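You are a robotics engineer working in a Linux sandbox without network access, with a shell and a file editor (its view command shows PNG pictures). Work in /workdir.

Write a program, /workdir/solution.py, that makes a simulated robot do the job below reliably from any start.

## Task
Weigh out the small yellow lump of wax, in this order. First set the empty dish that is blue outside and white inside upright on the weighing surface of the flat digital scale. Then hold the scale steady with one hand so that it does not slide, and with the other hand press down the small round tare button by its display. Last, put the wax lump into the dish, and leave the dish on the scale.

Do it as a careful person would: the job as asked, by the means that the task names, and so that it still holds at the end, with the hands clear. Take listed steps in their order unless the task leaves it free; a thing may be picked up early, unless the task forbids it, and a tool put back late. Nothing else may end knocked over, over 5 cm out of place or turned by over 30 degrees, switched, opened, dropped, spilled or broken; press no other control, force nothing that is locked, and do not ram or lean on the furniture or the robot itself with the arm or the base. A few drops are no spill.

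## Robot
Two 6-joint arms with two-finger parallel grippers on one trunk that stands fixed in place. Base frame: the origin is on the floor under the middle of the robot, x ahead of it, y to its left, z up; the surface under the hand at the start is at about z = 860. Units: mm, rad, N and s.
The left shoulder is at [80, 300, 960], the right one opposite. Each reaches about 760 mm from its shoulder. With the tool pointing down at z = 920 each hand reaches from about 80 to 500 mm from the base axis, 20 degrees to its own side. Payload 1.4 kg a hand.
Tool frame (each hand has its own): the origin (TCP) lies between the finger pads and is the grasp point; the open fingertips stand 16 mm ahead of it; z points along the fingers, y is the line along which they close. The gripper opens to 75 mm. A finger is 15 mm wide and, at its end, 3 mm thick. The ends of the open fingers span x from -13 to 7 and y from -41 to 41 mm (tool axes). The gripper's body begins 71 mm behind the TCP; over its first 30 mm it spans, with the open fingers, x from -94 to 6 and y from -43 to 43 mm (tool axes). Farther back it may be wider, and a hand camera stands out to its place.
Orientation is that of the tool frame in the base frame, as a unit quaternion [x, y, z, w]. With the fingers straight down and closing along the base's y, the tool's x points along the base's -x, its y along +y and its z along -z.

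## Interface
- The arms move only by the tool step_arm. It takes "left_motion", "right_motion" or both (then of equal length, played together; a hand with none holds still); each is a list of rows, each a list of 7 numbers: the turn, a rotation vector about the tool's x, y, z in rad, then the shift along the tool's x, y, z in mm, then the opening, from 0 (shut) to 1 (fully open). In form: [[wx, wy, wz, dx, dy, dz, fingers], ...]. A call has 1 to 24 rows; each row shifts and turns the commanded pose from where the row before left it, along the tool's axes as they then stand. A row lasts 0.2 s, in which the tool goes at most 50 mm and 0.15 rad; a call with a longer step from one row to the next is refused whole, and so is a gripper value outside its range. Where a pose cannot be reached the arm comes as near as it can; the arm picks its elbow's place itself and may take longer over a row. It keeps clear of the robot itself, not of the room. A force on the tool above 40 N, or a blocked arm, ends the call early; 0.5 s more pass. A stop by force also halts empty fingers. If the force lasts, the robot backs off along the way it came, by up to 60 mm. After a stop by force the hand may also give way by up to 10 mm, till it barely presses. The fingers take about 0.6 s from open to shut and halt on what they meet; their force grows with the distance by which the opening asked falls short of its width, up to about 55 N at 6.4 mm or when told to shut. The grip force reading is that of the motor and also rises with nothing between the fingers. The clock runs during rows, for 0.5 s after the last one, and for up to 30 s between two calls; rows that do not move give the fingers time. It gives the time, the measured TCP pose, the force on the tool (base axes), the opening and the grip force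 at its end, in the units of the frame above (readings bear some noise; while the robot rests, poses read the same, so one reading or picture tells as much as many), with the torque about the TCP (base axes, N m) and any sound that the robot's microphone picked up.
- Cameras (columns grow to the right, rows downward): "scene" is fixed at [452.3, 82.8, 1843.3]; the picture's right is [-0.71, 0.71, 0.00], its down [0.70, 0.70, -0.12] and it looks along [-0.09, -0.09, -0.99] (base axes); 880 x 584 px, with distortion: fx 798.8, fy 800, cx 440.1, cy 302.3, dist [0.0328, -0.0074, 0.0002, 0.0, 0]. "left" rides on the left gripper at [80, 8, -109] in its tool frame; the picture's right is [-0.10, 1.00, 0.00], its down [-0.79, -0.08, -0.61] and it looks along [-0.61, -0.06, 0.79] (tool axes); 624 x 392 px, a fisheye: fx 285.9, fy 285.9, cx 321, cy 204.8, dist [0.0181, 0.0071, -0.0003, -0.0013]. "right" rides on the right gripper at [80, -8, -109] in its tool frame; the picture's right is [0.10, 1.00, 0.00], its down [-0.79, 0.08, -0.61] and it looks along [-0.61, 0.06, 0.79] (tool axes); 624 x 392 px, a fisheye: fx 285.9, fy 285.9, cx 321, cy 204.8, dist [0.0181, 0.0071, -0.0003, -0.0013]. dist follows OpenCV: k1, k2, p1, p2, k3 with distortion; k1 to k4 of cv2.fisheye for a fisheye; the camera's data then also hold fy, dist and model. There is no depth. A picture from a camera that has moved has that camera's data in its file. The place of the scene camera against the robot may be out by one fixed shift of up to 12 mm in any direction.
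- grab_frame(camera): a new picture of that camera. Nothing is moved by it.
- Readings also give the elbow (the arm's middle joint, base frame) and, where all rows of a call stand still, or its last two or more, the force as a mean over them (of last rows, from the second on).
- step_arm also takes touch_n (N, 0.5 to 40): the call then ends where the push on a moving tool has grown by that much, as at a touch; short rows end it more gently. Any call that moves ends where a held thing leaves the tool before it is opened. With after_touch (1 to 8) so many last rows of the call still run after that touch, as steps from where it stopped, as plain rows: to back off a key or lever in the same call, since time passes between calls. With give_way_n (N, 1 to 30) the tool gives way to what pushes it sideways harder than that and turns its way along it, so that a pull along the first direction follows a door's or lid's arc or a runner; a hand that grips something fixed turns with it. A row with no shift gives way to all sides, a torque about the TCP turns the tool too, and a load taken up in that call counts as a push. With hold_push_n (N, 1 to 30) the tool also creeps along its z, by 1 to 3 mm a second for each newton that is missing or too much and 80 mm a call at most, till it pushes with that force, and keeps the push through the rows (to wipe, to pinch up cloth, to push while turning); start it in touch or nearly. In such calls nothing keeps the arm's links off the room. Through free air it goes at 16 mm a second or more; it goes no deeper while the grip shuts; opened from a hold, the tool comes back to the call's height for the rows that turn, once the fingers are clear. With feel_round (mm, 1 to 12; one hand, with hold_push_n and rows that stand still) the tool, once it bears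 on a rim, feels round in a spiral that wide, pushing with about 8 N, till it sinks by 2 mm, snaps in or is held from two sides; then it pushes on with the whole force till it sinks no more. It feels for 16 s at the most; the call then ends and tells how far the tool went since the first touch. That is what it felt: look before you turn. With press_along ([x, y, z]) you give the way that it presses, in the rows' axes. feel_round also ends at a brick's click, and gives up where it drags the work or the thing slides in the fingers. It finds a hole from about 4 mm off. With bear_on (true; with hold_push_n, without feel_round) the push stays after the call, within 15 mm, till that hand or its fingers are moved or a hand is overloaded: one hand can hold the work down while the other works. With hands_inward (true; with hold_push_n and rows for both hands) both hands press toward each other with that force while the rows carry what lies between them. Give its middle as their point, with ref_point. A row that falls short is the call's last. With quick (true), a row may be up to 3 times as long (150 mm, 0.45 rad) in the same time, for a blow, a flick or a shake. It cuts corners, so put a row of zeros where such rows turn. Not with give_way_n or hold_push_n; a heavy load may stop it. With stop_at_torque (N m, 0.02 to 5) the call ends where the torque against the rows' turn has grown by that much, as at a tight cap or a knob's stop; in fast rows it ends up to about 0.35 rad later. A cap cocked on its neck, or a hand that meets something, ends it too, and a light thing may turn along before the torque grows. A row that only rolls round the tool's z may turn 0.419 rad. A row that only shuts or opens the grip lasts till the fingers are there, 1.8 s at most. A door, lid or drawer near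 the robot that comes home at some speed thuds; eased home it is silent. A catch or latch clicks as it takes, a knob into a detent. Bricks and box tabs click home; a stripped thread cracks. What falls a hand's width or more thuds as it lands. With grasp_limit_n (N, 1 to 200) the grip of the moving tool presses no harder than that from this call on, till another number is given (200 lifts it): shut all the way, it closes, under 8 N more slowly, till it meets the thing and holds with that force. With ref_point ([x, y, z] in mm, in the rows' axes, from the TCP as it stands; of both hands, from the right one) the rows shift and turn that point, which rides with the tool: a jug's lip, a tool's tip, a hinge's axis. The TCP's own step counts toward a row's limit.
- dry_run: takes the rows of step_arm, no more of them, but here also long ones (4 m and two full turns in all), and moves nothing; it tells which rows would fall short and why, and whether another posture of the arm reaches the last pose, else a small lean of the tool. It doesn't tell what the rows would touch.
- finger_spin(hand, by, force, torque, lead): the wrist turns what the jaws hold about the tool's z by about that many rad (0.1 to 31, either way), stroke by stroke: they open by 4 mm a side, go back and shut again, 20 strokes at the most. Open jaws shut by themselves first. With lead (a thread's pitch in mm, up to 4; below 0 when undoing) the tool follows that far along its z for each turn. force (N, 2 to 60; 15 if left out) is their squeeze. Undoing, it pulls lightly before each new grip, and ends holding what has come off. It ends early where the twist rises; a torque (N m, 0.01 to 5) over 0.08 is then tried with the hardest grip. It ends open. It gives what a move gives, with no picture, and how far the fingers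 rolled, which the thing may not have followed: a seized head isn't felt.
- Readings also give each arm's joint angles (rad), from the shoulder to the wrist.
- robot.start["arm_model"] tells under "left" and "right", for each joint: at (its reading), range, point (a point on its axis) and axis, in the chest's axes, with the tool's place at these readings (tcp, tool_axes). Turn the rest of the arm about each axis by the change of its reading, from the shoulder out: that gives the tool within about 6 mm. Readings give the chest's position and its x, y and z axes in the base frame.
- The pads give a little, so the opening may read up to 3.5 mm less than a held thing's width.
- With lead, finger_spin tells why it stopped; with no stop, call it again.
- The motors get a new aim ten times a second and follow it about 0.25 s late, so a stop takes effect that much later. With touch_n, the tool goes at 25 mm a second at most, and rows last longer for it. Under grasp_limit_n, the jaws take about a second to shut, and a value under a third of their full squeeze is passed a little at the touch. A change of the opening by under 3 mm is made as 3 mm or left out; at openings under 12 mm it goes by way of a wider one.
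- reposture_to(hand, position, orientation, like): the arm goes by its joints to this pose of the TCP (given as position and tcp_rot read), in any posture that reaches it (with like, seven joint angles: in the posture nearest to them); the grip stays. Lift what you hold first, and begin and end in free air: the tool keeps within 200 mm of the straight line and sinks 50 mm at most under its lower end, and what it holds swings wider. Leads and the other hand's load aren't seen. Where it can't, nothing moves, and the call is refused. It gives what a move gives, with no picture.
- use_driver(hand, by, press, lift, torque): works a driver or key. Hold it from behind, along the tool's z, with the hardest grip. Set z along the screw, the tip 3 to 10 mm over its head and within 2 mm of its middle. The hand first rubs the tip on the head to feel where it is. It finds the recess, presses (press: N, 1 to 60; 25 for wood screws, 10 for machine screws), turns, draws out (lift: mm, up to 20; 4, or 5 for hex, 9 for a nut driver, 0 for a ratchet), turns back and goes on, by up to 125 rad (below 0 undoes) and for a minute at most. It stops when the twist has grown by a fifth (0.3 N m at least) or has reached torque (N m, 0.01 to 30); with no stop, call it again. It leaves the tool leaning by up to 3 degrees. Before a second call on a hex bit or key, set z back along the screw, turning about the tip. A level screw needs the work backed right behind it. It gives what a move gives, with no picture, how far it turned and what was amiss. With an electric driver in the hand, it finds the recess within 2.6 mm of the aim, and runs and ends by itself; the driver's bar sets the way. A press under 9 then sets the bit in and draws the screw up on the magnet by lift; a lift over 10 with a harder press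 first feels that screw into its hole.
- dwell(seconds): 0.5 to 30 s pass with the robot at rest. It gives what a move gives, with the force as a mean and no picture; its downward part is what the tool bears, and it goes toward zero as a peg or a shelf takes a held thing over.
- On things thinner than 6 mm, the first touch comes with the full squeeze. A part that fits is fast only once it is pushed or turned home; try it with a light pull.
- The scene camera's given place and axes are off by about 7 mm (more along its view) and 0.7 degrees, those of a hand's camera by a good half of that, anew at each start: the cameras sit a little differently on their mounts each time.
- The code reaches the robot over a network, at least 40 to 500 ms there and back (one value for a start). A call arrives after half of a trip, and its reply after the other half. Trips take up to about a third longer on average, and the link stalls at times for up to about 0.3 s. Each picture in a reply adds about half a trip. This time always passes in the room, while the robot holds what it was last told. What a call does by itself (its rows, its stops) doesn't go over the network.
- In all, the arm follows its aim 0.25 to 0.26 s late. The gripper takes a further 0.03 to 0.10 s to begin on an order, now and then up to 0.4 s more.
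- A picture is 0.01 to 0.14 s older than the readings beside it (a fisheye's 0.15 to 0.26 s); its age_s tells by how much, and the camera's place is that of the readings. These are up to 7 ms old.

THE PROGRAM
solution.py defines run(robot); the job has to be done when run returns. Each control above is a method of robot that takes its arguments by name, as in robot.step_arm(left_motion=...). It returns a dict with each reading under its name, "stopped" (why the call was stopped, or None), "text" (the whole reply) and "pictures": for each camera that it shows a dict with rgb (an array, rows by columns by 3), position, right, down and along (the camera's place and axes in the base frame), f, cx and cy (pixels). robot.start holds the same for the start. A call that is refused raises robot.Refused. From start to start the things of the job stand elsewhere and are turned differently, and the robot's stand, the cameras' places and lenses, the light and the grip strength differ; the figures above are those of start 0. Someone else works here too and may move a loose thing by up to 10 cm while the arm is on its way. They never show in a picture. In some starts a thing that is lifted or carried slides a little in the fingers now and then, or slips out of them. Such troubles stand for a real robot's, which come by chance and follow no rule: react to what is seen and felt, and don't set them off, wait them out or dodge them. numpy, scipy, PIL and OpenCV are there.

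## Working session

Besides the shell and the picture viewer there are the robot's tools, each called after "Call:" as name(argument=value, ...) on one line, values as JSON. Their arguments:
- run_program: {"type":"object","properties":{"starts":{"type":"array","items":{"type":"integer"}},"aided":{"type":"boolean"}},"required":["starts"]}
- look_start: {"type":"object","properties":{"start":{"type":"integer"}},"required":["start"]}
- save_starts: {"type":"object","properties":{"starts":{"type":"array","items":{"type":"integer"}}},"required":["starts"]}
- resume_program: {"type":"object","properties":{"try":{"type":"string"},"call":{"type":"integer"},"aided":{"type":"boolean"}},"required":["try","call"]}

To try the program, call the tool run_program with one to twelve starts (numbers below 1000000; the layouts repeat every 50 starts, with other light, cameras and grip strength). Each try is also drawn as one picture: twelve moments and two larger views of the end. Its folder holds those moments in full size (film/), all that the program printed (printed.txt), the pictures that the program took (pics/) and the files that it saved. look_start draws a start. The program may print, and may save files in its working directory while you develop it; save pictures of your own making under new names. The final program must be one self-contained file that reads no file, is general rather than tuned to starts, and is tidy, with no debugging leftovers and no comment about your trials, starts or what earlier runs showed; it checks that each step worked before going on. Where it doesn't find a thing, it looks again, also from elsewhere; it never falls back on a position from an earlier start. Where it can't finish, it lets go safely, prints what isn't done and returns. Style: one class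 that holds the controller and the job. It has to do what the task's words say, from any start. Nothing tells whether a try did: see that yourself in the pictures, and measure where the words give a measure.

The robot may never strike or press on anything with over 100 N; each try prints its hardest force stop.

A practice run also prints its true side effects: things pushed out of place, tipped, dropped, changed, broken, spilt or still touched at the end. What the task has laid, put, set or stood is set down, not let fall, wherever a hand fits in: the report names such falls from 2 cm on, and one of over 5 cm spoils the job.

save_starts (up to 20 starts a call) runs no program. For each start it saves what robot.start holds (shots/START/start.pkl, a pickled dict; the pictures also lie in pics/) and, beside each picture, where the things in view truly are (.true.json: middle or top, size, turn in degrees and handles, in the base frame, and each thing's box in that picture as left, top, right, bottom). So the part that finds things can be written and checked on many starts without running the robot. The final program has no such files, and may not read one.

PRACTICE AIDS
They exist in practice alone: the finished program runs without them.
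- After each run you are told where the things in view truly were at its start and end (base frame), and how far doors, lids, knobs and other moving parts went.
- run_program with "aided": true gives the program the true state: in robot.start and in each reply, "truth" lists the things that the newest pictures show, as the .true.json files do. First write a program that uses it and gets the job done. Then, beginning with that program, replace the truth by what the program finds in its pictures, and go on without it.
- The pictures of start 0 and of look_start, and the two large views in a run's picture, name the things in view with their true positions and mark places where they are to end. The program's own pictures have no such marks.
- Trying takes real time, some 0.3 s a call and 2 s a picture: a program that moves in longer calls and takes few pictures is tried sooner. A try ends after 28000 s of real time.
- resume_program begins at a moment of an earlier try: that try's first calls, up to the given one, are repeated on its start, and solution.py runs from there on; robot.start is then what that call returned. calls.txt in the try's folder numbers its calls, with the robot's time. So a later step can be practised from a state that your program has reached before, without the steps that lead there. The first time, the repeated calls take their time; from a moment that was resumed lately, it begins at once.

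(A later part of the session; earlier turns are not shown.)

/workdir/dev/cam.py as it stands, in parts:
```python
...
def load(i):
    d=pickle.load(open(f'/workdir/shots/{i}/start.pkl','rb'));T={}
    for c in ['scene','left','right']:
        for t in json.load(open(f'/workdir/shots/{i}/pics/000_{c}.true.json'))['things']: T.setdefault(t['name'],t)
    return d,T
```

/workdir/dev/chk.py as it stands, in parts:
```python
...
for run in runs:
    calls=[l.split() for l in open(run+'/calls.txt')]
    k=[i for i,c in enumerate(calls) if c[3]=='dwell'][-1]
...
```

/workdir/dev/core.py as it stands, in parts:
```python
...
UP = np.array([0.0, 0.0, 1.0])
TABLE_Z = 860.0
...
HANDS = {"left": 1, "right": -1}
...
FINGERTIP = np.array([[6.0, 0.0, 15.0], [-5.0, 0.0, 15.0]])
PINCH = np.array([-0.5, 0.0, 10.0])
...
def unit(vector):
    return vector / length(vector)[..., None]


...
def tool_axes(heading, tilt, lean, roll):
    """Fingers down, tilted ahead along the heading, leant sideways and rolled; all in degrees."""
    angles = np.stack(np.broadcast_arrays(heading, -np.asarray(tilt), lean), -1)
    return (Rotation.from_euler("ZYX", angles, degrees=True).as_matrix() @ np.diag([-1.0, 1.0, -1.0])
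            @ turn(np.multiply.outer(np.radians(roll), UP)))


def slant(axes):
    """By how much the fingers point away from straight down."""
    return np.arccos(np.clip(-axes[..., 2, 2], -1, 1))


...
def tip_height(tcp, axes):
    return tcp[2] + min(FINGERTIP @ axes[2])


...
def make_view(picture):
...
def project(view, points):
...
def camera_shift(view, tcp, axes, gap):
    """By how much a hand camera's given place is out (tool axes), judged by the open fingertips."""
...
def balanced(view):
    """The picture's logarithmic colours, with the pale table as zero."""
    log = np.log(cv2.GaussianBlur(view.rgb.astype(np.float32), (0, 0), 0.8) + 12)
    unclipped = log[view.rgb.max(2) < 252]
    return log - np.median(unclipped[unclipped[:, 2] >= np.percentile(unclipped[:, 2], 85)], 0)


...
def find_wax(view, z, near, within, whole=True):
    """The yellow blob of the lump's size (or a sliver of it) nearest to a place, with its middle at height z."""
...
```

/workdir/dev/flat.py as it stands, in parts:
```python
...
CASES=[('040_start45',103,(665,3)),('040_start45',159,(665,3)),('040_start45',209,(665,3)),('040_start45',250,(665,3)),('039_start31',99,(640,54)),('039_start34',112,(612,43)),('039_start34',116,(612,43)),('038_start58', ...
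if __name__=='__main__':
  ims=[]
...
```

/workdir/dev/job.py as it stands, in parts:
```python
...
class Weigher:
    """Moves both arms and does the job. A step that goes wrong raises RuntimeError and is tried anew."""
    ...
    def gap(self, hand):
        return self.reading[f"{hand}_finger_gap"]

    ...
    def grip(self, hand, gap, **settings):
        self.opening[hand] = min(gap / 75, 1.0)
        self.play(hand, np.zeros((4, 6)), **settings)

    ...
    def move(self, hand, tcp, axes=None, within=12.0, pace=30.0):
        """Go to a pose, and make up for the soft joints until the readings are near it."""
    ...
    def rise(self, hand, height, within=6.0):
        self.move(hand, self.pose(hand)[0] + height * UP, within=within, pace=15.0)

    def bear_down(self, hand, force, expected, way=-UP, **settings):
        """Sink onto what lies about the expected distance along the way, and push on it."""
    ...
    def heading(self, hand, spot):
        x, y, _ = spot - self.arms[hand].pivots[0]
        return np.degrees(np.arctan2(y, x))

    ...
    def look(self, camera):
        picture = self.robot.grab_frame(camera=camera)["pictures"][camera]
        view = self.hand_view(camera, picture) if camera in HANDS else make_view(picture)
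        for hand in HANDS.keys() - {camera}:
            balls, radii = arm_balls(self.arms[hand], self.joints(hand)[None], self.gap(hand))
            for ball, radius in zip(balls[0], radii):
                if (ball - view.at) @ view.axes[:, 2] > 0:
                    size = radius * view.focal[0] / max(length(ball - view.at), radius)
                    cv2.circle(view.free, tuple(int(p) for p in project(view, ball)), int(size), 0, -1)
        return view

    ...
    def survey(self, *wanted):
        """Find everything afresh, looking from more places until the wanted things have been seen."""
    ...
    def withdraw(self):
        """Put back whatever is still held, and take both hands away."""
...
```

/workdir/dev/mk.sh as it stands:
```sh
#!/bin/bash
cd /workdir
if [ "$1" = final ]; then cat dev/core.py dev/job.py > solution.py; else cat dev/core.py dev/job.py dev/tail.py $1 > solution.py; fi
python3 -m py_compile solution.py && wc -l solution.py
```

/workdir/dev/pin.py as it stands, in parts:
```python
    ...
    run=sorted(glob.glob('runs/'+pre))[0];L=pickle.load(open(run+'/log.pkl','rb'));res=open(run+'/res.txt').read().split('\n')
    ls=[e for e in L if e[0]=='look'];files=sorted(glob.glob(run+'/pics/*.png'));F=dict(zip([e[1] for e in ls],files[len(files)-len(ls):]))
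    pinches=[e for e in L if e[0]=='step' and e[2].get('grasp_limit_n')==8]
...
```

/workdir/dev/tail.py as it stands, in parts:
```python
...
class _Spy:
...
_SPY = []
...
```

View /workdir/viz/a.png

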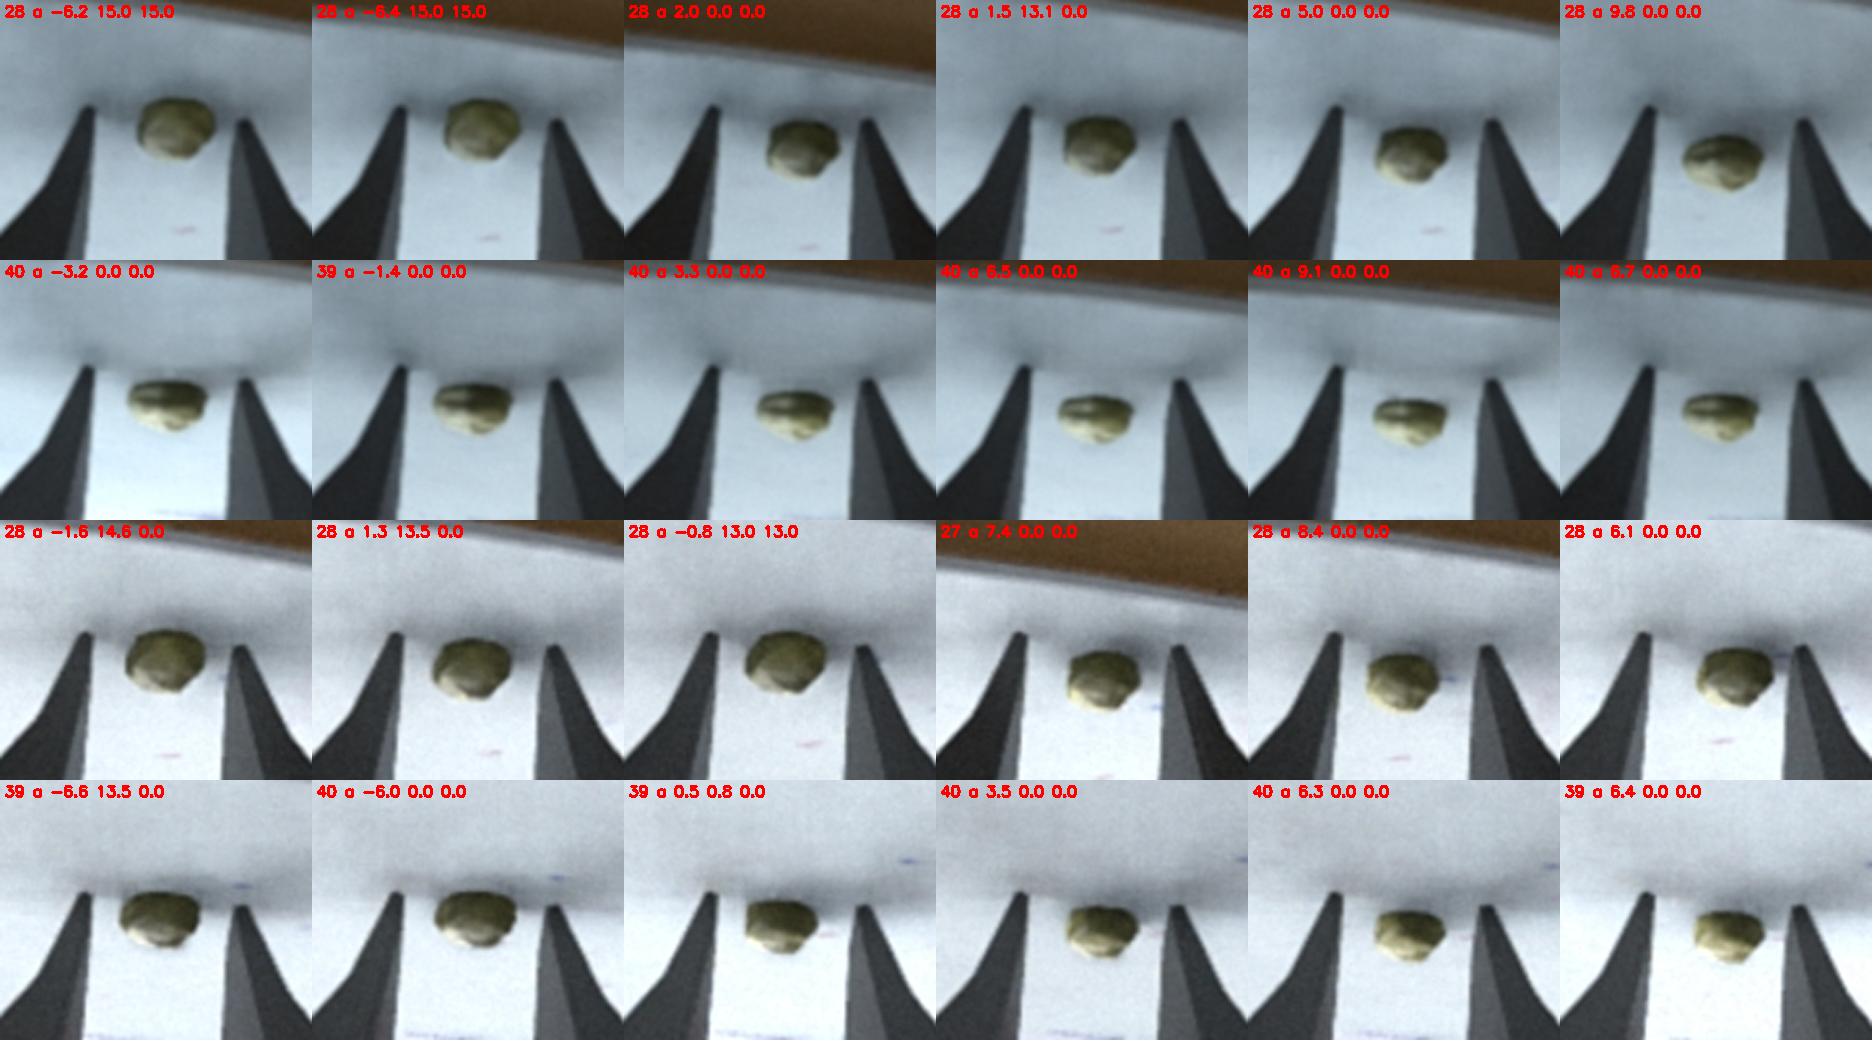

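```bash
cd /workdir; cat > dev/pin2.py <<'E'
import sys,pickle,glob,json,os,numpy as np,cv2,re
sys.path.insert(0,'dev')
from core import *
np.set_printoptions(precision=1,suppress=True,linewidth=200)
def pic(name):
    d=json.load(open(name[:-4]+'.json'));d['rgb']=cv2.imread(name)[...,::-1].copy();return d
def mount(h):
    sg=HANDS[h];M=np.array([[-0.10*sg,1,0],[-0.79,-0.08*sg,-0.61],[-0.61,-0.06*sg,0.79]]).T
    return Rotation.from_matrix(M).as_matrix(),np.array([80,8.*sg,-109])
def pose(v,h):
    M,P=mount(h);R=v.axes@M.T;return v.at-R@P,R
def start_mount(run,h):
    v=make_view(pic(f'{run}/pics/000_{h}.png'));return camera_shift(v,*pose(v,h),74.9)
def touches(run):
    """Pictures taken with the fingertips down and 27 mm apart, and whether the next call is a pinch."""
    calls=[l.split() for l in open(run+'/calls.txt')];t=[float(c[1]) for c in calls]
    files=[p for p in sorted(glob.glob(run+'/pics/*.png')) if not os.path.basename(p).startswith('000')]
    looks=[i for i,c in enumerate(calls) if c[3]=='grab_frame'];dw=[i for i,c in enumerate(calls) if c[3]=='dwell']
    for i,f in zip(looks,files):
        if 'scene' in f or not dw or i<dw[0]: continue
        h='left' if 'left' in f else 'right';v=make_view(pic(f));tcp,R=pose(v,h)
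        if tip_height(tcp,R)<874 and 3.2<t[i-2]-t[i-3]<4.6: yield f,h,v,tcp,R,t[i+1]-t[i]
if __name__=='__main__':
  ims=[]
  for pre in sys.argv[2:]:
    for run in sorted(glob.glob('runs/'+pre)):
      T=list(touches(run))
      for k,(f,h,v,tcp,R,dt) in enumerate(T):
        if np.degrees(slant(R))<float(sys.argv[1]) or R[2,0]>0: continue
        last=k+1==len(T) or any('scene' in p and f<p<T[k+1][0] for p in glob.glob(run+'/pics/*.png'))
        if not last: continue
        sh=start_mount(run,h);v.at+=R@sh;z=tip_height(tcp,R);w=find_wax(v,z,tcp,160)
        off=(w.at-tcp-R@PINCH)@unit(R[:,2]*[1,1,0]) if w else np.nan
        r,g,b=cv2.split(balanced(v));yellow,hue=np.minimum(r,g+0.05)-b,(r-g)/np.maximum(r-b,0.01)
        m=ndimage.binary_fill_holes((yellow>0.2)&(hue<0.3)).astype(np.uint8)
        tip=project(v,tcp+R@FINGERTIP[0]);x0,y0=(tip-[45,22]).astype(int)
        im=cv2.resize(v.rgb[y0:y0+62,x0:x0+90,::-1],None,fx=3.5,fy=3.5,interpolation=cv2.INTER_CUBIC)
        mm=cv2.resize(m[y0:y0+62,x0:x0+90],None,fx=3.5,fy=3.5,interpolation=cv2.INTER_NEAREST)
        cv2.drawContours(im,cv2.findContours(mm,cv2.RETR_EXTERNAL,cv2.CHAIN_APPROX_NONE)[0],-1,(255,0,255),1)
        def dot(p,c): cv2.circle(im,tuple(((project(v,p)-[x0,y0]+0.5)*3.5).astype(int)),2,c,-1)
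        for s in (-1,1): dot(tcp+R@(FINGERTIP[0]+[0,s*13.5,0]),(0,255,0))
        if w: dot(w.at,(0,0,255))
        bad=k+1<len(T) or '1019' in run
        cv2.putText(im,'%s t%.0f off%.1f %s'%(run[14:],np.degrees(slant(R)),off,'AGAIN' if bad else ''),(4,16),0,0.55,(0,0,255),2);ims.append(im)
  while len(ims)%6: ims.append(ims[0]*0)
  cv2.imwrite('viz/a.png',np.vstack([np.hstack(ims[i:i+6]) for i in range(0,len(ims),6)]))
E
python3 dev/pin2.py 17 '039_*' '040_*' '047_*' '048_*'
```

```text
(no output)
```

View /workdir/viz/a.png

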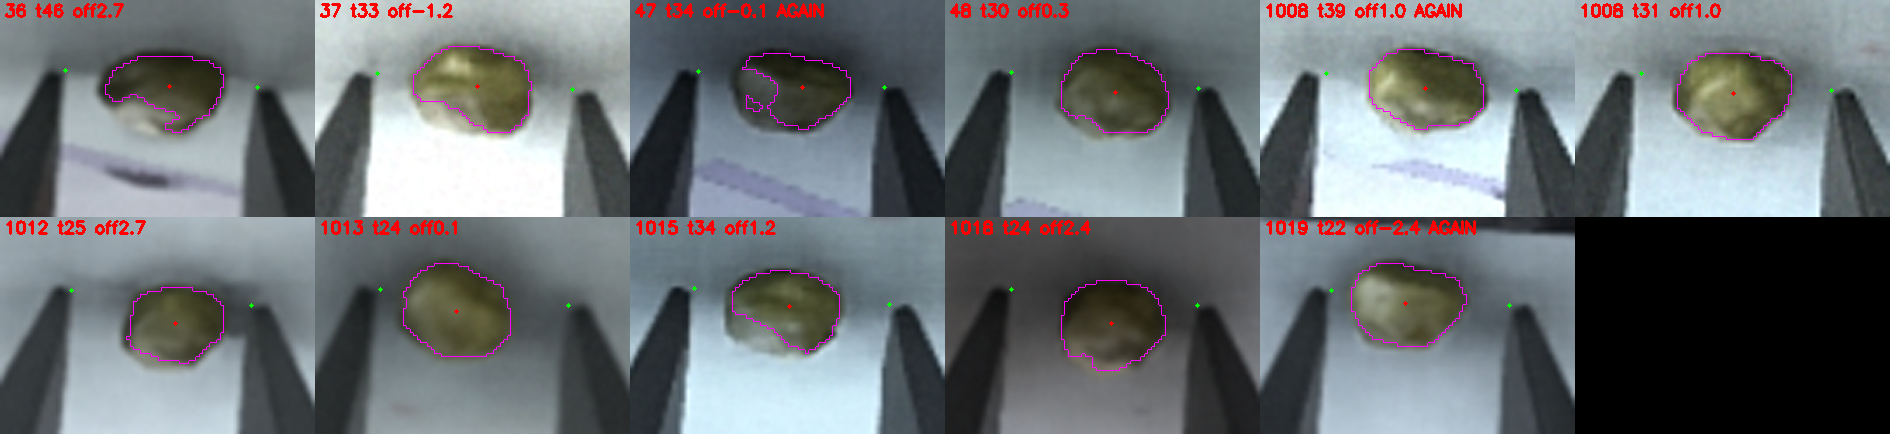

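```bash
cd /workdir; cat > dev/exp17.py <<'E'

def run(robot):
    _SPY.append(_Spy(robot)); W=Weigher(_SPY[0]); h='right'
    rng=np.random.default_rng(int(abs(robot.start['right_position'][0])*10))
    try:
        W.withdraw(); W.survey("scale","dish","wax")
        wax=W.wax; home=wax.at.copy()
        for k in range(15):
            tilt=(23,30,37)[k%3]; aim=(2,-1,5,-4,8)[k//3]+rng.uniform(-1,1)
            axes=tool_axes(W.heading(h,wax.at),tilt,0,0); ahead=unit(axes[:,2]*[1,1,0])
            def plan(w): return np.r_[w.at[:2],TABLE_Z]-(axes@PINCH)*[1,1,0]-min(FINGERTIP@axes[2])*UP-aim*ahead
            W.grip(h,40)
            W.move(h,plan(wax)+45*UP-15*ahead,axes,within=6.)
            wax=find_wax(W.look(h),866,wax.at,160)
            if wax is None: break
            over=plan(wax)+19*UP
            for t in range(3):
                W.move(h,over,axes,within=2.5,pace=10.); over=W.pose(h)[0]
                W.bear_down(h,1,16); W.grip(h,27)
                tcp,R=W.pose(h); v=W.look(h); z=tip_height(tcp,R)
                w=find_wax(v,z,wax.at,160)
                if w is None: break
                wax=w; ah=unit(R[:,2]*[1,1,0]); off=(w.at-tcp-R@PINCH)*[1,1,0]
                a,l=off@ah,off@R[:,1]
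                if abs(a-aim)<2.5 and abs(l)<5 or t==2: break
                over=np.r_[(over+off-aim*ah)[:2],tcp[2]+14]; W.grip(h,40); W.rise(h,14)
            g1=g2=0; note=''
            try:
                W.grip(h,0,grasp_limit_n=8); g1=W.gap(h)
                if g1>5:
                    W.move(h,tcp+12*UP,within=8.,pace=16.); W.grip(h,0); W.move(h,tcp+20*UP,within=8.,pace=16.); g2=W.gap(h)
            except RuntimeError as e: note='left'
            if g2>5:
                t2,R2=W.pose(h); note='held'
                try:
                    W.move(h,np.r_[home[:2]-(R2@FINGERTIP[0])[:2],t2[2]],within=8.,pace=16.); wax.at=home.copy()
                    W.bear_down(h,1,20)
                except RuntimeError as e: note+=' then left'
            print('%.0f a %.1f l %.1f zt %.1f g %.1f %.1f %s'%(np.degrees(slant(R)),a,l,z,g1,g2,note),file=_G,flush=True)
            W.grip(h,30); W.rise(h,25)
    except Exception: print(_tb.format_exc()[-100:])
    _pickle.dump(_LOG, open('log.pkl', 'wb'))
_G=open('res.txt','w')
E
dev/mk.sh dev/exp17.py
```

```text
1166 solution.py
```

Call:
run_program(starts=[56,62,68,65,115,106,118,63], aided=true)

```text
start 56: the program ran to its end; ended at 640 s after 364 calls; force stops 0; side effects: none; picture: runs/050_start56/film.png
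truly, at the start (base frame, mm): weighing dish middle [437.0, 244.0, 875.0], turned -24.0 degrees; pigment scale pan top [496.0, -20.0, 878.0], turned -101.0 degrees; pigment scale middle [478.0, -17.0, 869.0], turned -101.0 degrees; pigment scale tare button middle [383.0, -55.0, 879.0], slid to -0.0 (shut 0.0, open 2.0); wax lump middle [599.0, -236.0, 865.0], turned 153.0 degrees; white tissue middle [747.0, -174.0, 861.0], its own corners [[718.0, -100.0, 861.0], [677.0, -212.0, 860.0], [775.0, -248.0, 860.0], [816.0, -136.0, 862.0]], 100% lying open; lilac tissue middle [749.0, -153.0, 860.0], its own corners [[727.0, -76.0, 860.0], [676.0, -184.0, 860.0], [771.0, -229.0, 860.0], [822.0, -121.0, 860.0]], 100% lying open; recipe card middle [480.0, -680.0, 860.0], its own corners [[438.0, -619.0, 860.0], [447.0, -746.0, 860.0], [522.0, -741.0, 860.0], [513.0, -614.0, 860.0]], 100% lying open; batch stamp middle [630.0, -620.0, 899.0], turned -90.0 degrees; birch painting panel middle [780.0, -420.0, 869.0], turned -94.0 degrees; pencil middle [771.0, -92.0, 863.0], turned 157.0 degrees
truly, at the end (base frame, mm): weighing dish middle [437.0, 244.0, 875.0], turned -24.0 degrees; pigment scale pan top [496.0, -20.0, 878.0], turned -101.0 degrees; pigment scale middle [478.0, -17.0, 869.0], turned -101.0 degrees; pigment scale tare button middle [383.0, -55.0, 879.0], slid to -0.0 (shut 0.0, open 2.0); wax lump middle [617.0, -229.0, 865.0], turned 174.0 degrees; white tissue middle [747.0, -174.0, 861.0], its own corners [[718.0, -100.0, 861.0], [677.0, -212.0, 860.0], [775.0, -248.0, 860.0], [816.0, -136.0, 862.0]], 100% lying open; lilac tissue middle [749.0, -153.0, 860.0], its own corners [[727.0, -76.0, 860.0], [676.0, -184.0, 860.0], [771.0, -229.0,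 860.0], [822.0, -121.0, 860.0]], 100% lying open; pencil middle [771.0, -92.0, 863.0], turned 157.0 degrees; birch painting panel middle [780.0, -420.0, 869.0], turned -94.0 degrees; red pigment jar middle [782.0, -33.0, 917.0], turned -90.0 degrees; ochre pigment jar middle [844.0, -78.0, 918.0], turned -90.0 degrees; dried dye root middle [856.0, -83.0, 951.0], turned -115.0 degrees; dried dye root middle [862.0, -88.0, 952.0], turned -119.0 degrees; red-stained jar lid middle [747.0, 63.0, 865.0], turned 90.0 degrees; violet pigment jar middle [820.0, 42.0, 917.0], turned -90.0 degrees; magenta pigment jar middle [885.0, -16.0, 917.0], turned -90.0 degrees
truly, parts that move: pigment scale tare button slides from 0 (shut) to 2 (open) mm: -0 at the start, -0 to -0 on the way, -0 at the end

start 62: the program ran to its end; ended at 784 s after 411 calls; force stops 0; side effects: none; picture: runs/050_start62/film.png
truly, at the start (base frame, mm): weighing dish middle [578.0, 202.0, 875.0], turned 77.0 degrees; pigment scale pan top [550.0, -104.0, 878.0], turned -103.0 degrees; pigment scale middle [532.0, -100.0, 869.0], turned -103.0 degrees; pigment scale tare button middle [436.0, -135.0, 879.0], slid to -0.0 (shut 0.0, open 2.0); wax lump middle [612.0, -271.0, 865.0], turned 152.0 degrees; white tissue middle [747.0, -224.0, 861.0], its own corners [[718.0, -150.0, 861.0], [677.0, -262.0, 860.0], [775.0, -298.0, 860.0], [816.0, -186.0, 862.0]], 100% lying open; lilac tissue middle [749.0, -203.0, 860.0], its own corners [[727.0, -126.0, 860.0], [676.0, -234.0, 860.0], [771.0, -279.0, 860.0], [822.0, -171.0, 860.0]], 100% lying open; pigment spoon middle [750.0, 275.0, 867.0], turned 5.0 degrees; granite grinding slab middle [765.0, 435.0,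 870.0], turned -87.0 degrees; pencil middle [771.0, -142.0, 863.0], turned 157.0 degrees; birch painting panel middle [780.0, -470.0, 869.0], turned -94.0 degrees; porcelain muller middle [685.0, 610.0, 911.0], turned -90.0 degrees; navy jar lid middle [784.0, 131.0, 865.0], turned -90.0 degrees; batch stamp middle [630.0, -670.0, 899.0], turned -90.0 degrees; recipe card middle [480.0, -730.0, 860.0], its own corners [[438.0, -669.0, 860.0], [447.0, -796.0, 860.0], [522.0, -791.0, 860.0], [513.0, -664.0, 860.0]], 100% lying open; red pigment jar middle [782.0, -83.0, 917.0], turned -90.0 degrees
truly, at the end (base frame, mm): weighing dish middle [578.0, 202.0, 875.0], turned 77.0 degrees; pigment scale pan top [550.0, -104.0, 878.0], turned -103.0 degrees; pigment scale middle [532.0, -100.0, 869.0], turned -103.0 degrees; pigment scale tare button middle [436.0, -135.0, 879.0], slid to -0.0 (shut 0.0, open 2.0); wax lump middle [618.0, -273.0, 865.0], turned 43.0 degrees; white tissue middle [747.0, -224.0, 861.0], its own corners [[718.0, -150.0, 861.0], [677.0, -262.0, 860.0], [775.0, -298.0, 860.0], [816.0, -186.0, 862.0]], 100% lying open; lilac tissue middle [749.0, -203.0, 860.0], its own corners [[727.0, -126.0, 860.0], [676.0, -234.0, 860.0], [771.0, -279.0, 860.0], [822.0, -171.0, 860.0]], 100% lying open; pencil middle [771.0, -142.0, 863.0], turned 157.0 degrees; red pigment jar middle [782.0, -83.0, 917.0], turned -90.0 degrees; birch painting panel middle [780.0, -470.0, 869.0], turned -94.0 degrees; ochre pigment jar middle [844.0, -128.0, 918.0], turned -90.0 degrees; dried dye root middle [856.0, -133.0, 951.0], turned -115.0 degrees; dried dye root middle [862.0, -138.0, 952.0], turned -119.0 degrees; red-stained jar lid middle [747.0, 13.0, 865.0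], turned 90.0 degrees; pestle middle [507.0, 779.0, 954.0], turned -34.0 degrees; mortar middle [536.0, 760.0, 905.0], turned -60.0 degrees
truly, parts that move: pigment scale tare button slides from 0 (shut) to 2 (open) mm: -0 at the start, -0 to -0 on the way, -0 at the end

start 68: the program ran to its end; ended at 381 s after 219 calls; force stops 0; side effects: none; picture: runs/050_start68/film.png
truly, at the start (base frame, mm): weighing dish middle [557.0, 140.0, 875.0], turned 44.0 degrees; pigment scale pan top [498.0, -184.0, 878.0], turned -85.0 degrees; pigment scale middle [480.0, -186.0, 869.0], turned -85.0 degrees; pigment scale tare button middle [399.0, -248.0, 879.0], slid to -0.0 (shut 0.0, open 2.0); wax lump middle [599.0, -404.0, 865.0], turned 155.0 degrees; granite grinding slab middle [765.0, 385.0, 870.0], turned -87.0 degrees; pigment spoon middle [750.0, 225.0, 867.0], turned 5.0 degrees; porcelain muller middle [685.0, 560.0, 911.0], turned -90.0 degrees; mortar middle [536.0, 710.0, 905.0], turned -60.0 degrees; white tissue middle [747.0, -274.0, 861.0], its own corners [[718.0, -200.0, 861.0], [677.0, -312.0, 860.0], [775.0, -348.0, 860.0], [816.0, -236.0, 862.0]], 100% lying open; lilac tissue middle [749.0, -253.0, 860.0], its own corners [[727.0, -176.0, 860.0], [676.0, -284.0, 860.0], [771.0, -329.0, 860.0], [822.0, -221.0, 860.0]], 100% lying open; navy jar lid middle [784.0, 81.0, 865.0], turned -90.0 degrees
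truly, at the end (base frame, mm): weighing dish middle [557.0, 140.0, 875.0], turned 44.0 degrees; pigment scale pan top [498.0, -184.0, 878.0], turned -85.0 degrees; pigment scale middle [480.0, -186.0, 869.0], turned -85.0 degrees; pigment scale tare button middle [399.0, -248.0, 879.0], slid to -0.0 (shut 0.0, open 2.0); wax lump middle [510.0, -387.0, 864.0], turned 84.0 degrees; white tissue middle [747.0, -274.0, 861.0], its own corners [[718.0, -200.0, 861.0], [677.0, -312.0, 860.0], [775.0, -348.0, 860.0], [816.0, -236.0, 862.0]], 100% lying open; lilac tissue middle [749.0, -253.0, 860.0], its own corners [[727.0, -176.0, 860.0], [676.0, -284.0, 860.0], [771.0, -329.0, 860.0], [822.0, -221.0, 860.0]], 100% lying open; birch painting panel middle [780.0, -520.0, 869.0], turned -94.0 degrees; pencil middle [771.0, -192.0, 863.0], turned 157.0 degrees; mortar middle [536.0, 710.0, 905.0], turned -60.0 degrees; batch stamp middle [630.0, -720.0, 899.0], turned -90.0 degrees; red pigment jar middle [782.0, -133.0, 917.0], turned -90.0 degrees; ochre pigment jar middle [844.0, -178.0, 918.0], turned -90.0 degrees; dried dye root middle [862.0, -188.0, 952.0], turned -119.0 degrees; sponge middle [780.0, -720.0, 876.0]; porcelain muller middle [685.0, 560.0, 911.0], turned -90.0 degrees
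truly, parts that move: pigment scale tare button slides from 0 (shut) to 2 (open) mm: -0 at the start, -0 to -0 on the way, -0 at the end

start 65: the program ran to its end; ended at 594 s after 319 calls; force stops 0; side effects: none; picture: runs/050_start65/film.png
truly, at the start (base frame, mm): weighing dish middle [641.0, 167.0, 875.0], turned -143.0 degrees; pigment scale pan top [606.0, -73.0, 878.0], turned -64.0 degrees; pigment scale middle [590.0, -81.0, 869.0], turned -64.0 degrees; pigment scale tare button middle [537.0, -169.0, 879.0], slid to -0.0 (shut 0.0, open 2.0); wax lump middle [640.0, -247.0, 865.0], turned -164.0 degrees; white tissue middle [797.0, -224.0, 861.0], its own corners [[768.0, -150.0, 861.0], [727.0, -262.0, 860.0], [825.0, -298.0, 860.0], [866.0, -186.0, 862.0]], 100% lying open; lilac tissue middle [799.0, -203.0, 860.0], its own corners [[777.0, -126.0, 860.0], [726.0, -234.0, 860.0], [821.0, -279.0, 860.0], [872.0, -171.0, 860.0]], 100% lying open; pigment spoon middle [800.0, 275.0, 867.0], turned 5.0 degrees; granite grinding slab middle [815.0, 435.0, 870.0], turned -87.0 degrees; recipe card middle [530.0, -730.0, 860.0], its own corners [[488.0, -669.0, 860.0], [497.0, -796.0, 860.0], [572.0, -791.0, 860.0], [563.0, -664.0, 860.0]], 100% lying open
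truly, at the end (base frame, mm): weighing dish middle [641.0, 167.0, 875.0], turned -143.0 degrees; pigment scale pan top [606.0, -73.0, 878.0], turned -64.0 degrees; pigment scale middle [590.0, -81.0, 869.0], turned -64.0 degrees; pigment scale tare button middle [537.0, -169.0, 879.0], slid to -0.0 (shut 0.0, open 2.0); wax lump middle [661.0, -228.0, 865.0], turned 178.0 degrees; white tissue middle [797.0, -224.0, 861.0], its own corners [[768.0, -150.0, 861.0], [727.0, -262.0, 860.0], [825.0, -298.0, 860.0], [866.0, -186.0, 862.0]], 100% lying open; lilac tissue middle [799.0, -203.0, 860.0], its own corners [[777.0, -126.0, 860.0], [726.0, -234.0, 860.0], [821.0, -279.0, 860.0], [872.0, -171.0, 860.0]], 100% lying open; pencil middle [821.0, -142.0, 863.0], turned 157.0 degrees; red pigment jar middle [832.0, -83.0, 917.0], turned -90.0 degrees; ochre pigment jar middle [894.0, -128.0, 918.0], turned -90.0 degrees; red-stained jar lid middle [797.0, 13.0, 865.0], turned 90.0 degrees; birch painting panel middle [830.0, -470.0, 869.0], turned -94.0 degrees; violet pigment jar middle [870.0, -8.0, 917.0], turned -90.0 degrees; magenta pigment jar middle [935.0, -66.0, 917.0], turned -90.0 degrees; violet-stained jar lid middle [871.0, 68.0, 865.0], turned 90.0 degrees; tin of yellow wax middle [1011.0, -142.0, 918.0], turned -90.0 degrees
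truly, parts that move: pigment scale tare button slides from 0 (shut) to 2 (open) mm: -0 at the start, -0 to -0 on the way, -0 at the end

start 115: the program ran to its end; ended at 478 s after 252 calls; force stops 0; side effects: none; picture: runs/050_start115/film.png
truly, at the start (base frame, mm): weighing dish middle [641.0, 167.0, 875.0], turned -143.0 degrees; pigment scale pan top [606.0, -73.0, 878.0], turned -64.0 degrees; pigment scale middle [590.0, -81.0, 869.0], turned -64.0 degrees; pigment scale tare button middle [537.0, -169.0, 879.0], slid to -0.0 (shut 0.0, open 2.0); wax lump middle [640.0, -247.0, 865.0], turned -164.0 degrees; white tissue middle [797.0, -224.0, 861.0], its own corners [[768.0, -150.0, 861.0], [727.0, -262.0, 860.0], [825.0, -298.0, 860.0], [866.0, -186.0, 862.0]], 100% lying open; lilac tissue middle [799.0, -203.0, 860.0], its own corners [[777.0, -126.0, 860.0], [726.0, -234.0, 860.0], [821.0, -279.0, 860.0], [872.0, -171.0, 860.0]], 100% lying open; pigment spoon middle [800.0, 275.0, 867.0], turned 5.0 degrees; granite grinding slab middle [815.0, 435.0, 870.0], turned -87.0 degrees; recipe card middle [530.0, -730.0, 860.0], its own corners [[488.0, -669.0, 860.0], [497.0, -796.0, 860.0], [572.0, -791.0, 860.0], [563.0, -664.0, 860.0]], 100% lying open
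truly, at the end (base frame, mm): weighing dish middle [641.0, 167.0, 875.0], turned -143.0 degrees; pigment scale pan top [606.0, -73.0, 878.0], turned -64.0 degrees; pigment scale middle [590.0, -81.0, 869.0], turned -64.0 degrees; pigment scale tare button middle [537.0, -169.0, 879.0], slid to -0.0 (shut 0.0, open 2.0); wax lump middle [540.0, -232.0, 865.0], turned 4.0 degrees; white tissue middle [797.0, -224.0, 861.0], its own corners [[768.0, -150.0, 861.0], [727.0, -262.0, 860.0], [825.0, -298.0, 860.0], [866.0, -186.0, 862.0]], 100% lying open; lilac tissue middle [799.0, -203.0, 860.0], its own corners [[777.0, -126.0, 860.0], [726.0, -234.0, 860.0], [821.0, -279.0, 860.0], [872.0, -171.0, 860.0]], 100% lying open; pencil middle [821.0, -142.0, 863.0], turned 157.0 degrees; red pigment jar middle [832.0, -83.0, 917.0], turned -90.0 degrees; ochre pigment jar middle [894.0, -128.0, 918.0], turned -90.0 degrees; dried dye root middle [906.0, -133.0, 951.0], turned -115.0 degrees; dried dye root middle [912.0, -138.0, 952.0], turned -119.0 degrees; birch painting panel middle [830.0, -470.0, 869.0], turned -94.0 degrees; red-stained jar lid middle [797.0, 13.0, 865.0], turned 90.0 degrees; violet pigment jar middle [870.0, -8.0, 917.0], turned -90.0 degrees; magenta pigment jar middle [935.0, -66.0, 917.0], turned -90.0 degrees
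truly, parts that move: pigment scale tare button slides from 0 (shut) to 2 (open) mm: -0 at the start, -0 to -0 on the way, -0 at the end

start 106: the program ran to its end; ended at 645 s after 361 calls; force stops 0; side effects: none; picture: runs/050_start106/film.png
truly, at the start (base frame, mm): weighing dish middle [437.0, 244.0, 875.0], turned -24.0 degrees; pigment scale pan top [496.0, -20.0, 878.0], turned -101.0 degrees; pigment scale middle [478.0, -17.0, 869.0], turned -101.0 degrees; pigment scale tare button middle [383.0, -55.0, 879.0], slid to -0.0 (shut 0.0, open 2.0); wax lump middle [599.0, -236.0, 865.0], turned 153.0 degrees; white tissue middle [747.0, -174.0, 861.0], its own corners [[718.0, -100.0, 861.0], [677.0, -212.0, 860.0], [775.0, -248.0, 860.0], [816.0, -136.0, 862.0]], 100% lying open; lilac tissue middle [749.0, -153.0, 860.0], its own corners [[727.0, -76.0, 860.0], [676.0, -184.0, 860.0], [771.0, -229.0, 860.0], [822.0, -121.0, 860.0]], 100% lying open; recipe card middle [480.0, -680.0, 860.0], its own corners [[438.0, -619.0, 860.0], [447.0, -746.0, 860.0], [522.0, -741.0, 860.0], [513.0, -614.0, 860.0]], 100% lying open; batch stamp middle [630.0, -620.0, 899.0], turned -90.0 degrees; birch painting panel middle [780.0, -420.0, 869.0], turned -94.0 degrees; pencil middle [771.0, -92.0, 863.0], turned 157.0 degrees
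truly, at the end (base frame, mm): weighing dish middle [437.0, 244.0, 875.0], turned -24.0 degrees; pigment scale pan top [496.0, -20.0, 878.0], turned -101.0 degrees; pigment scale middle [478.0, -17.0, 869.0], turned -101.0 degrees; pigment scale tare button middle [383.0, -55.0, 879.0], slid to -0.0 (shut 0.0, open 2.0); wax lump middle [634.0, -266.0, 865.0], turned 151.0 degrees; white tissue middle [747.0, -174.0, 861.0], its own corners [[718.0, -100.0, 861.0], [677.0, -212.0, 860.0], [775.0, -248.0, 860.0], [816.0, -136.0, 862.0]], 100% lying open; lilac tissue middle [749.0, -153.0, 860.0], its own corners [[727.0, -76.0, 860.0], [676.0, -184.0, 860.0], [771.0, -229.0, 860.0], [822.0, -121.0, 860.0]], 100% lying open; birch painting panel middle [780.0, -420.0, 869.0], turned -94.0 degrees; pencil middle [771.0, -92.0, 863.0], turned 157.0 degrees; red pigment jar middle [782.0, -33.0, 917.0], turned -90.0 degrees; ochre pigment jar middle [844.0, -78.0, 918.0], turned -90.0 degrees; dried dye root middle [856.0, -83.0, 951.0], turned -115.0 degrees; dried dye root middle [862.0, -88.0, 952.0], turned -119.0 degrees; batch stamp middle [630.0, -620.0, 899.0], turned -90.0 degrees; red-stained jar lid middle [747.0, 63.0, 865.0], turned 90.0 degrees; magenta pigment jar middle [885.0, -16.0, 917.0], turned -90.0 degrees
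truly, parts that move: pigment scale tare button slides from 0 (shut) to 2 (open) mm: -0 at the start, -0 to -0 on the way, -0 at the end

start 118: the program ran to its end; ended at 548 s after 321 calls; force stops 0; side effects: none; picture: runs/050_start118/film.png
truly, at the start (base frame, mm): weighing dish middle [557.0, 140.0, 875.0], turned 44.0 degrees; pigment scale pan top [498.0, -184.0, 878.0], turned -85.0 degrees; pigment scale middle [480.0, -186.0, 869.0], turned -85.0 degrees; pigment scale tare button middle [399.0, -248.0, 879.0], slid to -0.0 (shut 0.0, open 2.0); wax lump middle [599.0, -404.0, 865.0], turned 155.0 degrees; granite grinding slab middle [765.0, 385.0, 870.0], turned -87.0 degrees; pigment spoon middle [750.0, 225.0, 867.0], turned 5.0 degrees; porcelain muller middle [685.0, 560.0, 911.0], turned -90.0 degrees; mortar middle [536.0, 710.0, 905.0], turned -60.0 degrees; white tissue middle [747.0, -274.0, 861.0], its own corners [[718.0, -200.0, 861.0], [677.0, -312.0, 860.0], [775.0, -348.0, 860.0], [816.0, -236.0, 862.0]], 100% lying open; navy jar lid middle [784.0, 81.0, 865.0], turned -90.0 degrees; lilac tissue middle [749.0, -253.0, 860.0], its own corners [[727.0, -176.0, 860.0], [676.0, -284.0, 860.0], [771.0, -329.0, 860.0], [822.0, -221.0, 860.0]], 100% lying open
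truly, at the end (base frame, mm): weighing dish middle [557.0, 140.0, 875.0], turned 44.0 degrees; pigment scale pan top [498.0, -184.0, 878.0], turned -85.0 degrees; pigment scale middle [480.0, -186.0, 869.0], turned -85.0 degrees; pigment scale tare button middle [399.0, -248.0, 879.0], slid to -0.0 (shut 0.0, open 2.0); wax lump middle [620.0, -388.0, 864.0], turned -36.0 degrees; white tissue middle [747.0, -274.0, 861.0], its own corners [[718.0, -200.0, 861.0], [677.0, -312.0, 860.0], [775.0, -348.0, 860.0], [816.0, -236.0, 862.0]], 100% lying open; lilac tissue middle [749.0, -253.0, 860.0], its own corners [[727.0, -176.0, 860.0], [676.0, -284.0, 860.0], [771.0, -329.0, 860.0], [822.0, -221.0, 860.0]], 100% lying open; birch painting panel middle [780.0, -520.0, 869.0], turned -94.0 degrees; pencil middle [771.0, -192.0, 863.0], turned 157.0 degrees; mortar middle [536.0, 710.0, 905.0], turned -60.0 degrees; red pigment jar middle [782.0, -133.0, 917.0], turned -90.0 degrees; ochre pigment jar middle [844.0, -178.0, 918.0], turned -90.0 degrees; batch stamp middle [630.0, -720.0, 899.0], turned -90.0 degrees; sponge middle [780.0, -720.0, 876.0]; red-stained jar lid middle [747.0, -37.0, 865.0], turned 90.0 degrees; porcelain muller middle [685.0, 560.0, 911.0], turned -90.0 degrees
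truly, parts that move: pigment scale tare button slides from 0 (shut) to 2 (open) mm: -0 at the start, -0 to -0 on the way, -0 at the end

start 63: the program ran to its end; ended at 699 s after 413 calls; force stops 0; side effects: none; picture: runs/050_start63/film.png
truly, at the start (base frame, mm): weighing dish middle [537.0, 252.0, 875.0], turned 177.0 degrees; pigment scale pan top [560.0, -10.0, 878.0], turned -56.0 degrees; pigment scale middle [545.0, -20.0, 869.0], turned -56.0 degrees; pigment scale tare button middle [504.0, -114.0, 879.0], slid to -0.0 (shut 0.0, open 2.0); wax lump middle [584.0, -190.0, 865.0], turned 49.0 degrees; recipe card middle [530.0, -680.0, 860.0], its own corners [[488.0, -619.0, 860.0], [497.0, -746.0, 860.0], [572.0, -741.0, 860.0], [563.0, -614.0, 860.0]], 100% lying open; white tissue middle [797.0, -174.0, 861.0], its own corners [[768.0, -100.0, 861.0], [727.0, -212.0, 860.0], [825.0, -248.0, 860.0], [866.0, -136.0, 862.0]], 100% lying open; batch stamp middle [680.0, -620.0, 899.0], turned -90.0 degrees; pigment spoon middle [800.0, 325.0, 867.0], turned 5.0 degrees; lilac tissue middle [799.0, -153.0, 860.0], its own corners [[777.0, -76.0, 860.0], [726.0, -184.0, 860.0], [821.0, -229.0, 860.0], [872.0, -121.0, 860.0]], 100% lying open; birch painting panel middle [830.0, -420.0, 869.0], turned -94.0 degrees
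truly, at the end (base frame, mm): weighing dish middle [537.0, 252.0, 875.0], turned 177.0 degrees; pigment scale pan top [560.0, -10.0, 878.0], turned -56.0 degrees; pigment scale middle [545.0, -20.0, 869.0], turned -56.0 degrees; pigment scale tare button middle [504.0, -114.0, 879.0], slid to -0.0 (shut 0.0, open 2.0); wax lump middle [583.0, -201.0, 865.0], turned 32.0 degrees; white tissue middle [797.0, -174.0, 861.0], its own corners [[768.0, -100.0, 861.0], [727.0, -212.0, 860.0], [825.0, -248.0, 860.0], [866.0, -136.0, 862.0]], 100% lying open; lilac tissue middle [799.0, -153.0, 860.0], its own corners [[777.0, -76.0, 860.0], [726.0, -184.0, 860.0], [821.0, -229.0, 860.0], [872.0, -121.0, 860.0]], 100% lying open; pencil middle [821.0, -92.0, 863.0], turned 157.0 degrees; red pigment jar middle [832.0, -33.0, 917.0], turned -90.0 degrees; birch painting panel middle [830.0, -420.0, 869.0], turned -94.0 degrees; ochre pigment jar middle [894.0, -78.0, 918.0], turned -90.0 degrees; red-stained jar lid middle [797.0, 63.0, 865.0], turned 90.0 degrees; dried dye root middle [912.0, -88.0, 952.0], turned -119.0 degrees; violet pigment jar middle [870.0, 42.0, 917.0], turned -90.0 degrees; magenta pigment jar middle [935.0, -16.0, 917.0], turned -90.0 degrees; mortar middle [586.0, 810.0, 905.0], turned -60.0 degrees
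truly, parts that move: pigment scale tare button slides from 0 (shut) to 2 (open) mm: -0 at the start, -0 to -0 on the way, -0 at the end
```

```bash
cd /workdir; cp dev/final_v2.py solution.py; cat > dev/pin3.py <<'E'
import glob,pickle,numpy as np,sys
from scipy.spatial.transform import Rotation
rows=[]
for run in sorted(glob.glob('runs/050_*')):
    L=pickle.load(open(run+'/log.pkl','rb'));ls=[e for e in L if e[0]=='look']
    pinches=[e for e in L if e[0]=='step' and e[2].get('grasp_limit_n')==8]
    for e,r in zip(pinches,open(run+'/res.txt')):
        f=r.split();b=[l for l in ls if l[1]<e[1]][-1];a=[l for l in ls if l[1]>e[1]]
        def W(l): return np.array([t['centre'] for t in l[4] if t['name']=='wax lump'][0])
        R=Rotation.from_quat(b[3]['right_tcp_rot']).as_matrix();ah=R[:,2]*[1,1,0];ah/=np.linalg.norm(ah)
        try: d=(W(a[0])-W(b))@ah
        except Exception: d=np.nan
        rows.append((int(f[0]),float(f[2]),float(f[8]),float(f[9]),d,'then' in r))
for lo,hi in ((0,27),(27,33),(33,39),(39,60)):
    print('tilt',lo,hi,' '.join('%.1f%s'%(a,'+' if g2>5 else ('[%s%+.0f]'%('x' if g1<5 else 'L',d))) for t,a,g1,g2,d,_ in sorted(rows,key=lambda r:r[1]) if lo<=t<hi))
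E
python3 dev/pin3.py
```

```text
tilt 0 27 -5.9+ -4.4[x-13] -2.9+ -2.8+ -0.7+ -0.6+ 1.5+ 1.5+ 1.5+ 1.6+ 2.1[L+4] 2.2+ 2.8+ 3.3+ 4.4+ 4.5+ 6.1[L+3] 6.3+ 6.5+ 6.9+ 7.3[L+2] 8.6[L+2] 9.4+ 10.7+
tilt 27 33 -6.0[x-86] -5.7[x-16] -5.3[x-11] -5.2[x-37] -4.5[x-1] -4.2+ -4.2+ -3.3+ -3.3[x-10] -3.1+ -2.6+ -2.5+ -2.3+ -2.3+ -2.0+ -0.8+ -0.4+ 0.2+ 0.3+ 0.5+ 0.5[x+14] 0.7+ 0.8+ 1.0+ 1.1+ 2.9+ 3.4+ 3.5+ 3.8+ 4.2+ 4.2+ 4.3+ 4.8+ 5.2[L+3] 5.4[x+10] 5.6[L+2] 5.8[x+27] 6.0+ 6.3+ 6.9+ 7.1[x+6] 7.7+ 7.9[L+3]
tilt 33 39 -7.1[x-128] -5.3[x-49] -3.9+ -3.9+ -3.8+ -3.6+ -3.4+ -3.3+ -2.6+ -2.4+ -2.3+ -2.1+ -2.1+ -2.0+ -1.6+ -1.6[x-20] -1.1+ -0.8+ -0.2+ 0.1+ 0.2[x-4] 1.6+ 1.8+ 1.9+ 2.0+ 2.1[L+nan] 2.1+ 2.7+ 3.0+ 3.1[L+9] 3.5[L+nan] 3.6+ 4.0+ 4.5+ 4.6[L+4] 5.1+ 6.1+ 6.4[L+nan] 6.6[x+39] 8.1+ 10.3[x+nan]
tilt 39 60 -7.4[x-15] 1.0[L+16] 7.6[x+7]
```

```bash
cd /workdir; sed -e 's/grasp_limit_n=8/grasp_limit_n=4/; s/aim=(2,-1,5,-4,8)/aim=(1,-3,4,-6,7)/' dev/exp17.py > dev/exp18.py; dev/mk.sh dev/exp18.py; sed -i "s/runs\/050_\*/runs\/'+sys.argv[1]+'_*/; s/get('grasp_limit_n')==8/get('grasp_limit_n') in (8,4,3,2)/" dev/pin3.py; grep -n 'glob.glob' dev/pin3.py
```

```text
1166 solution.py
4:for run in sorted(glob.glob('runs/'+sys.argv[1]+'_*')):
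```

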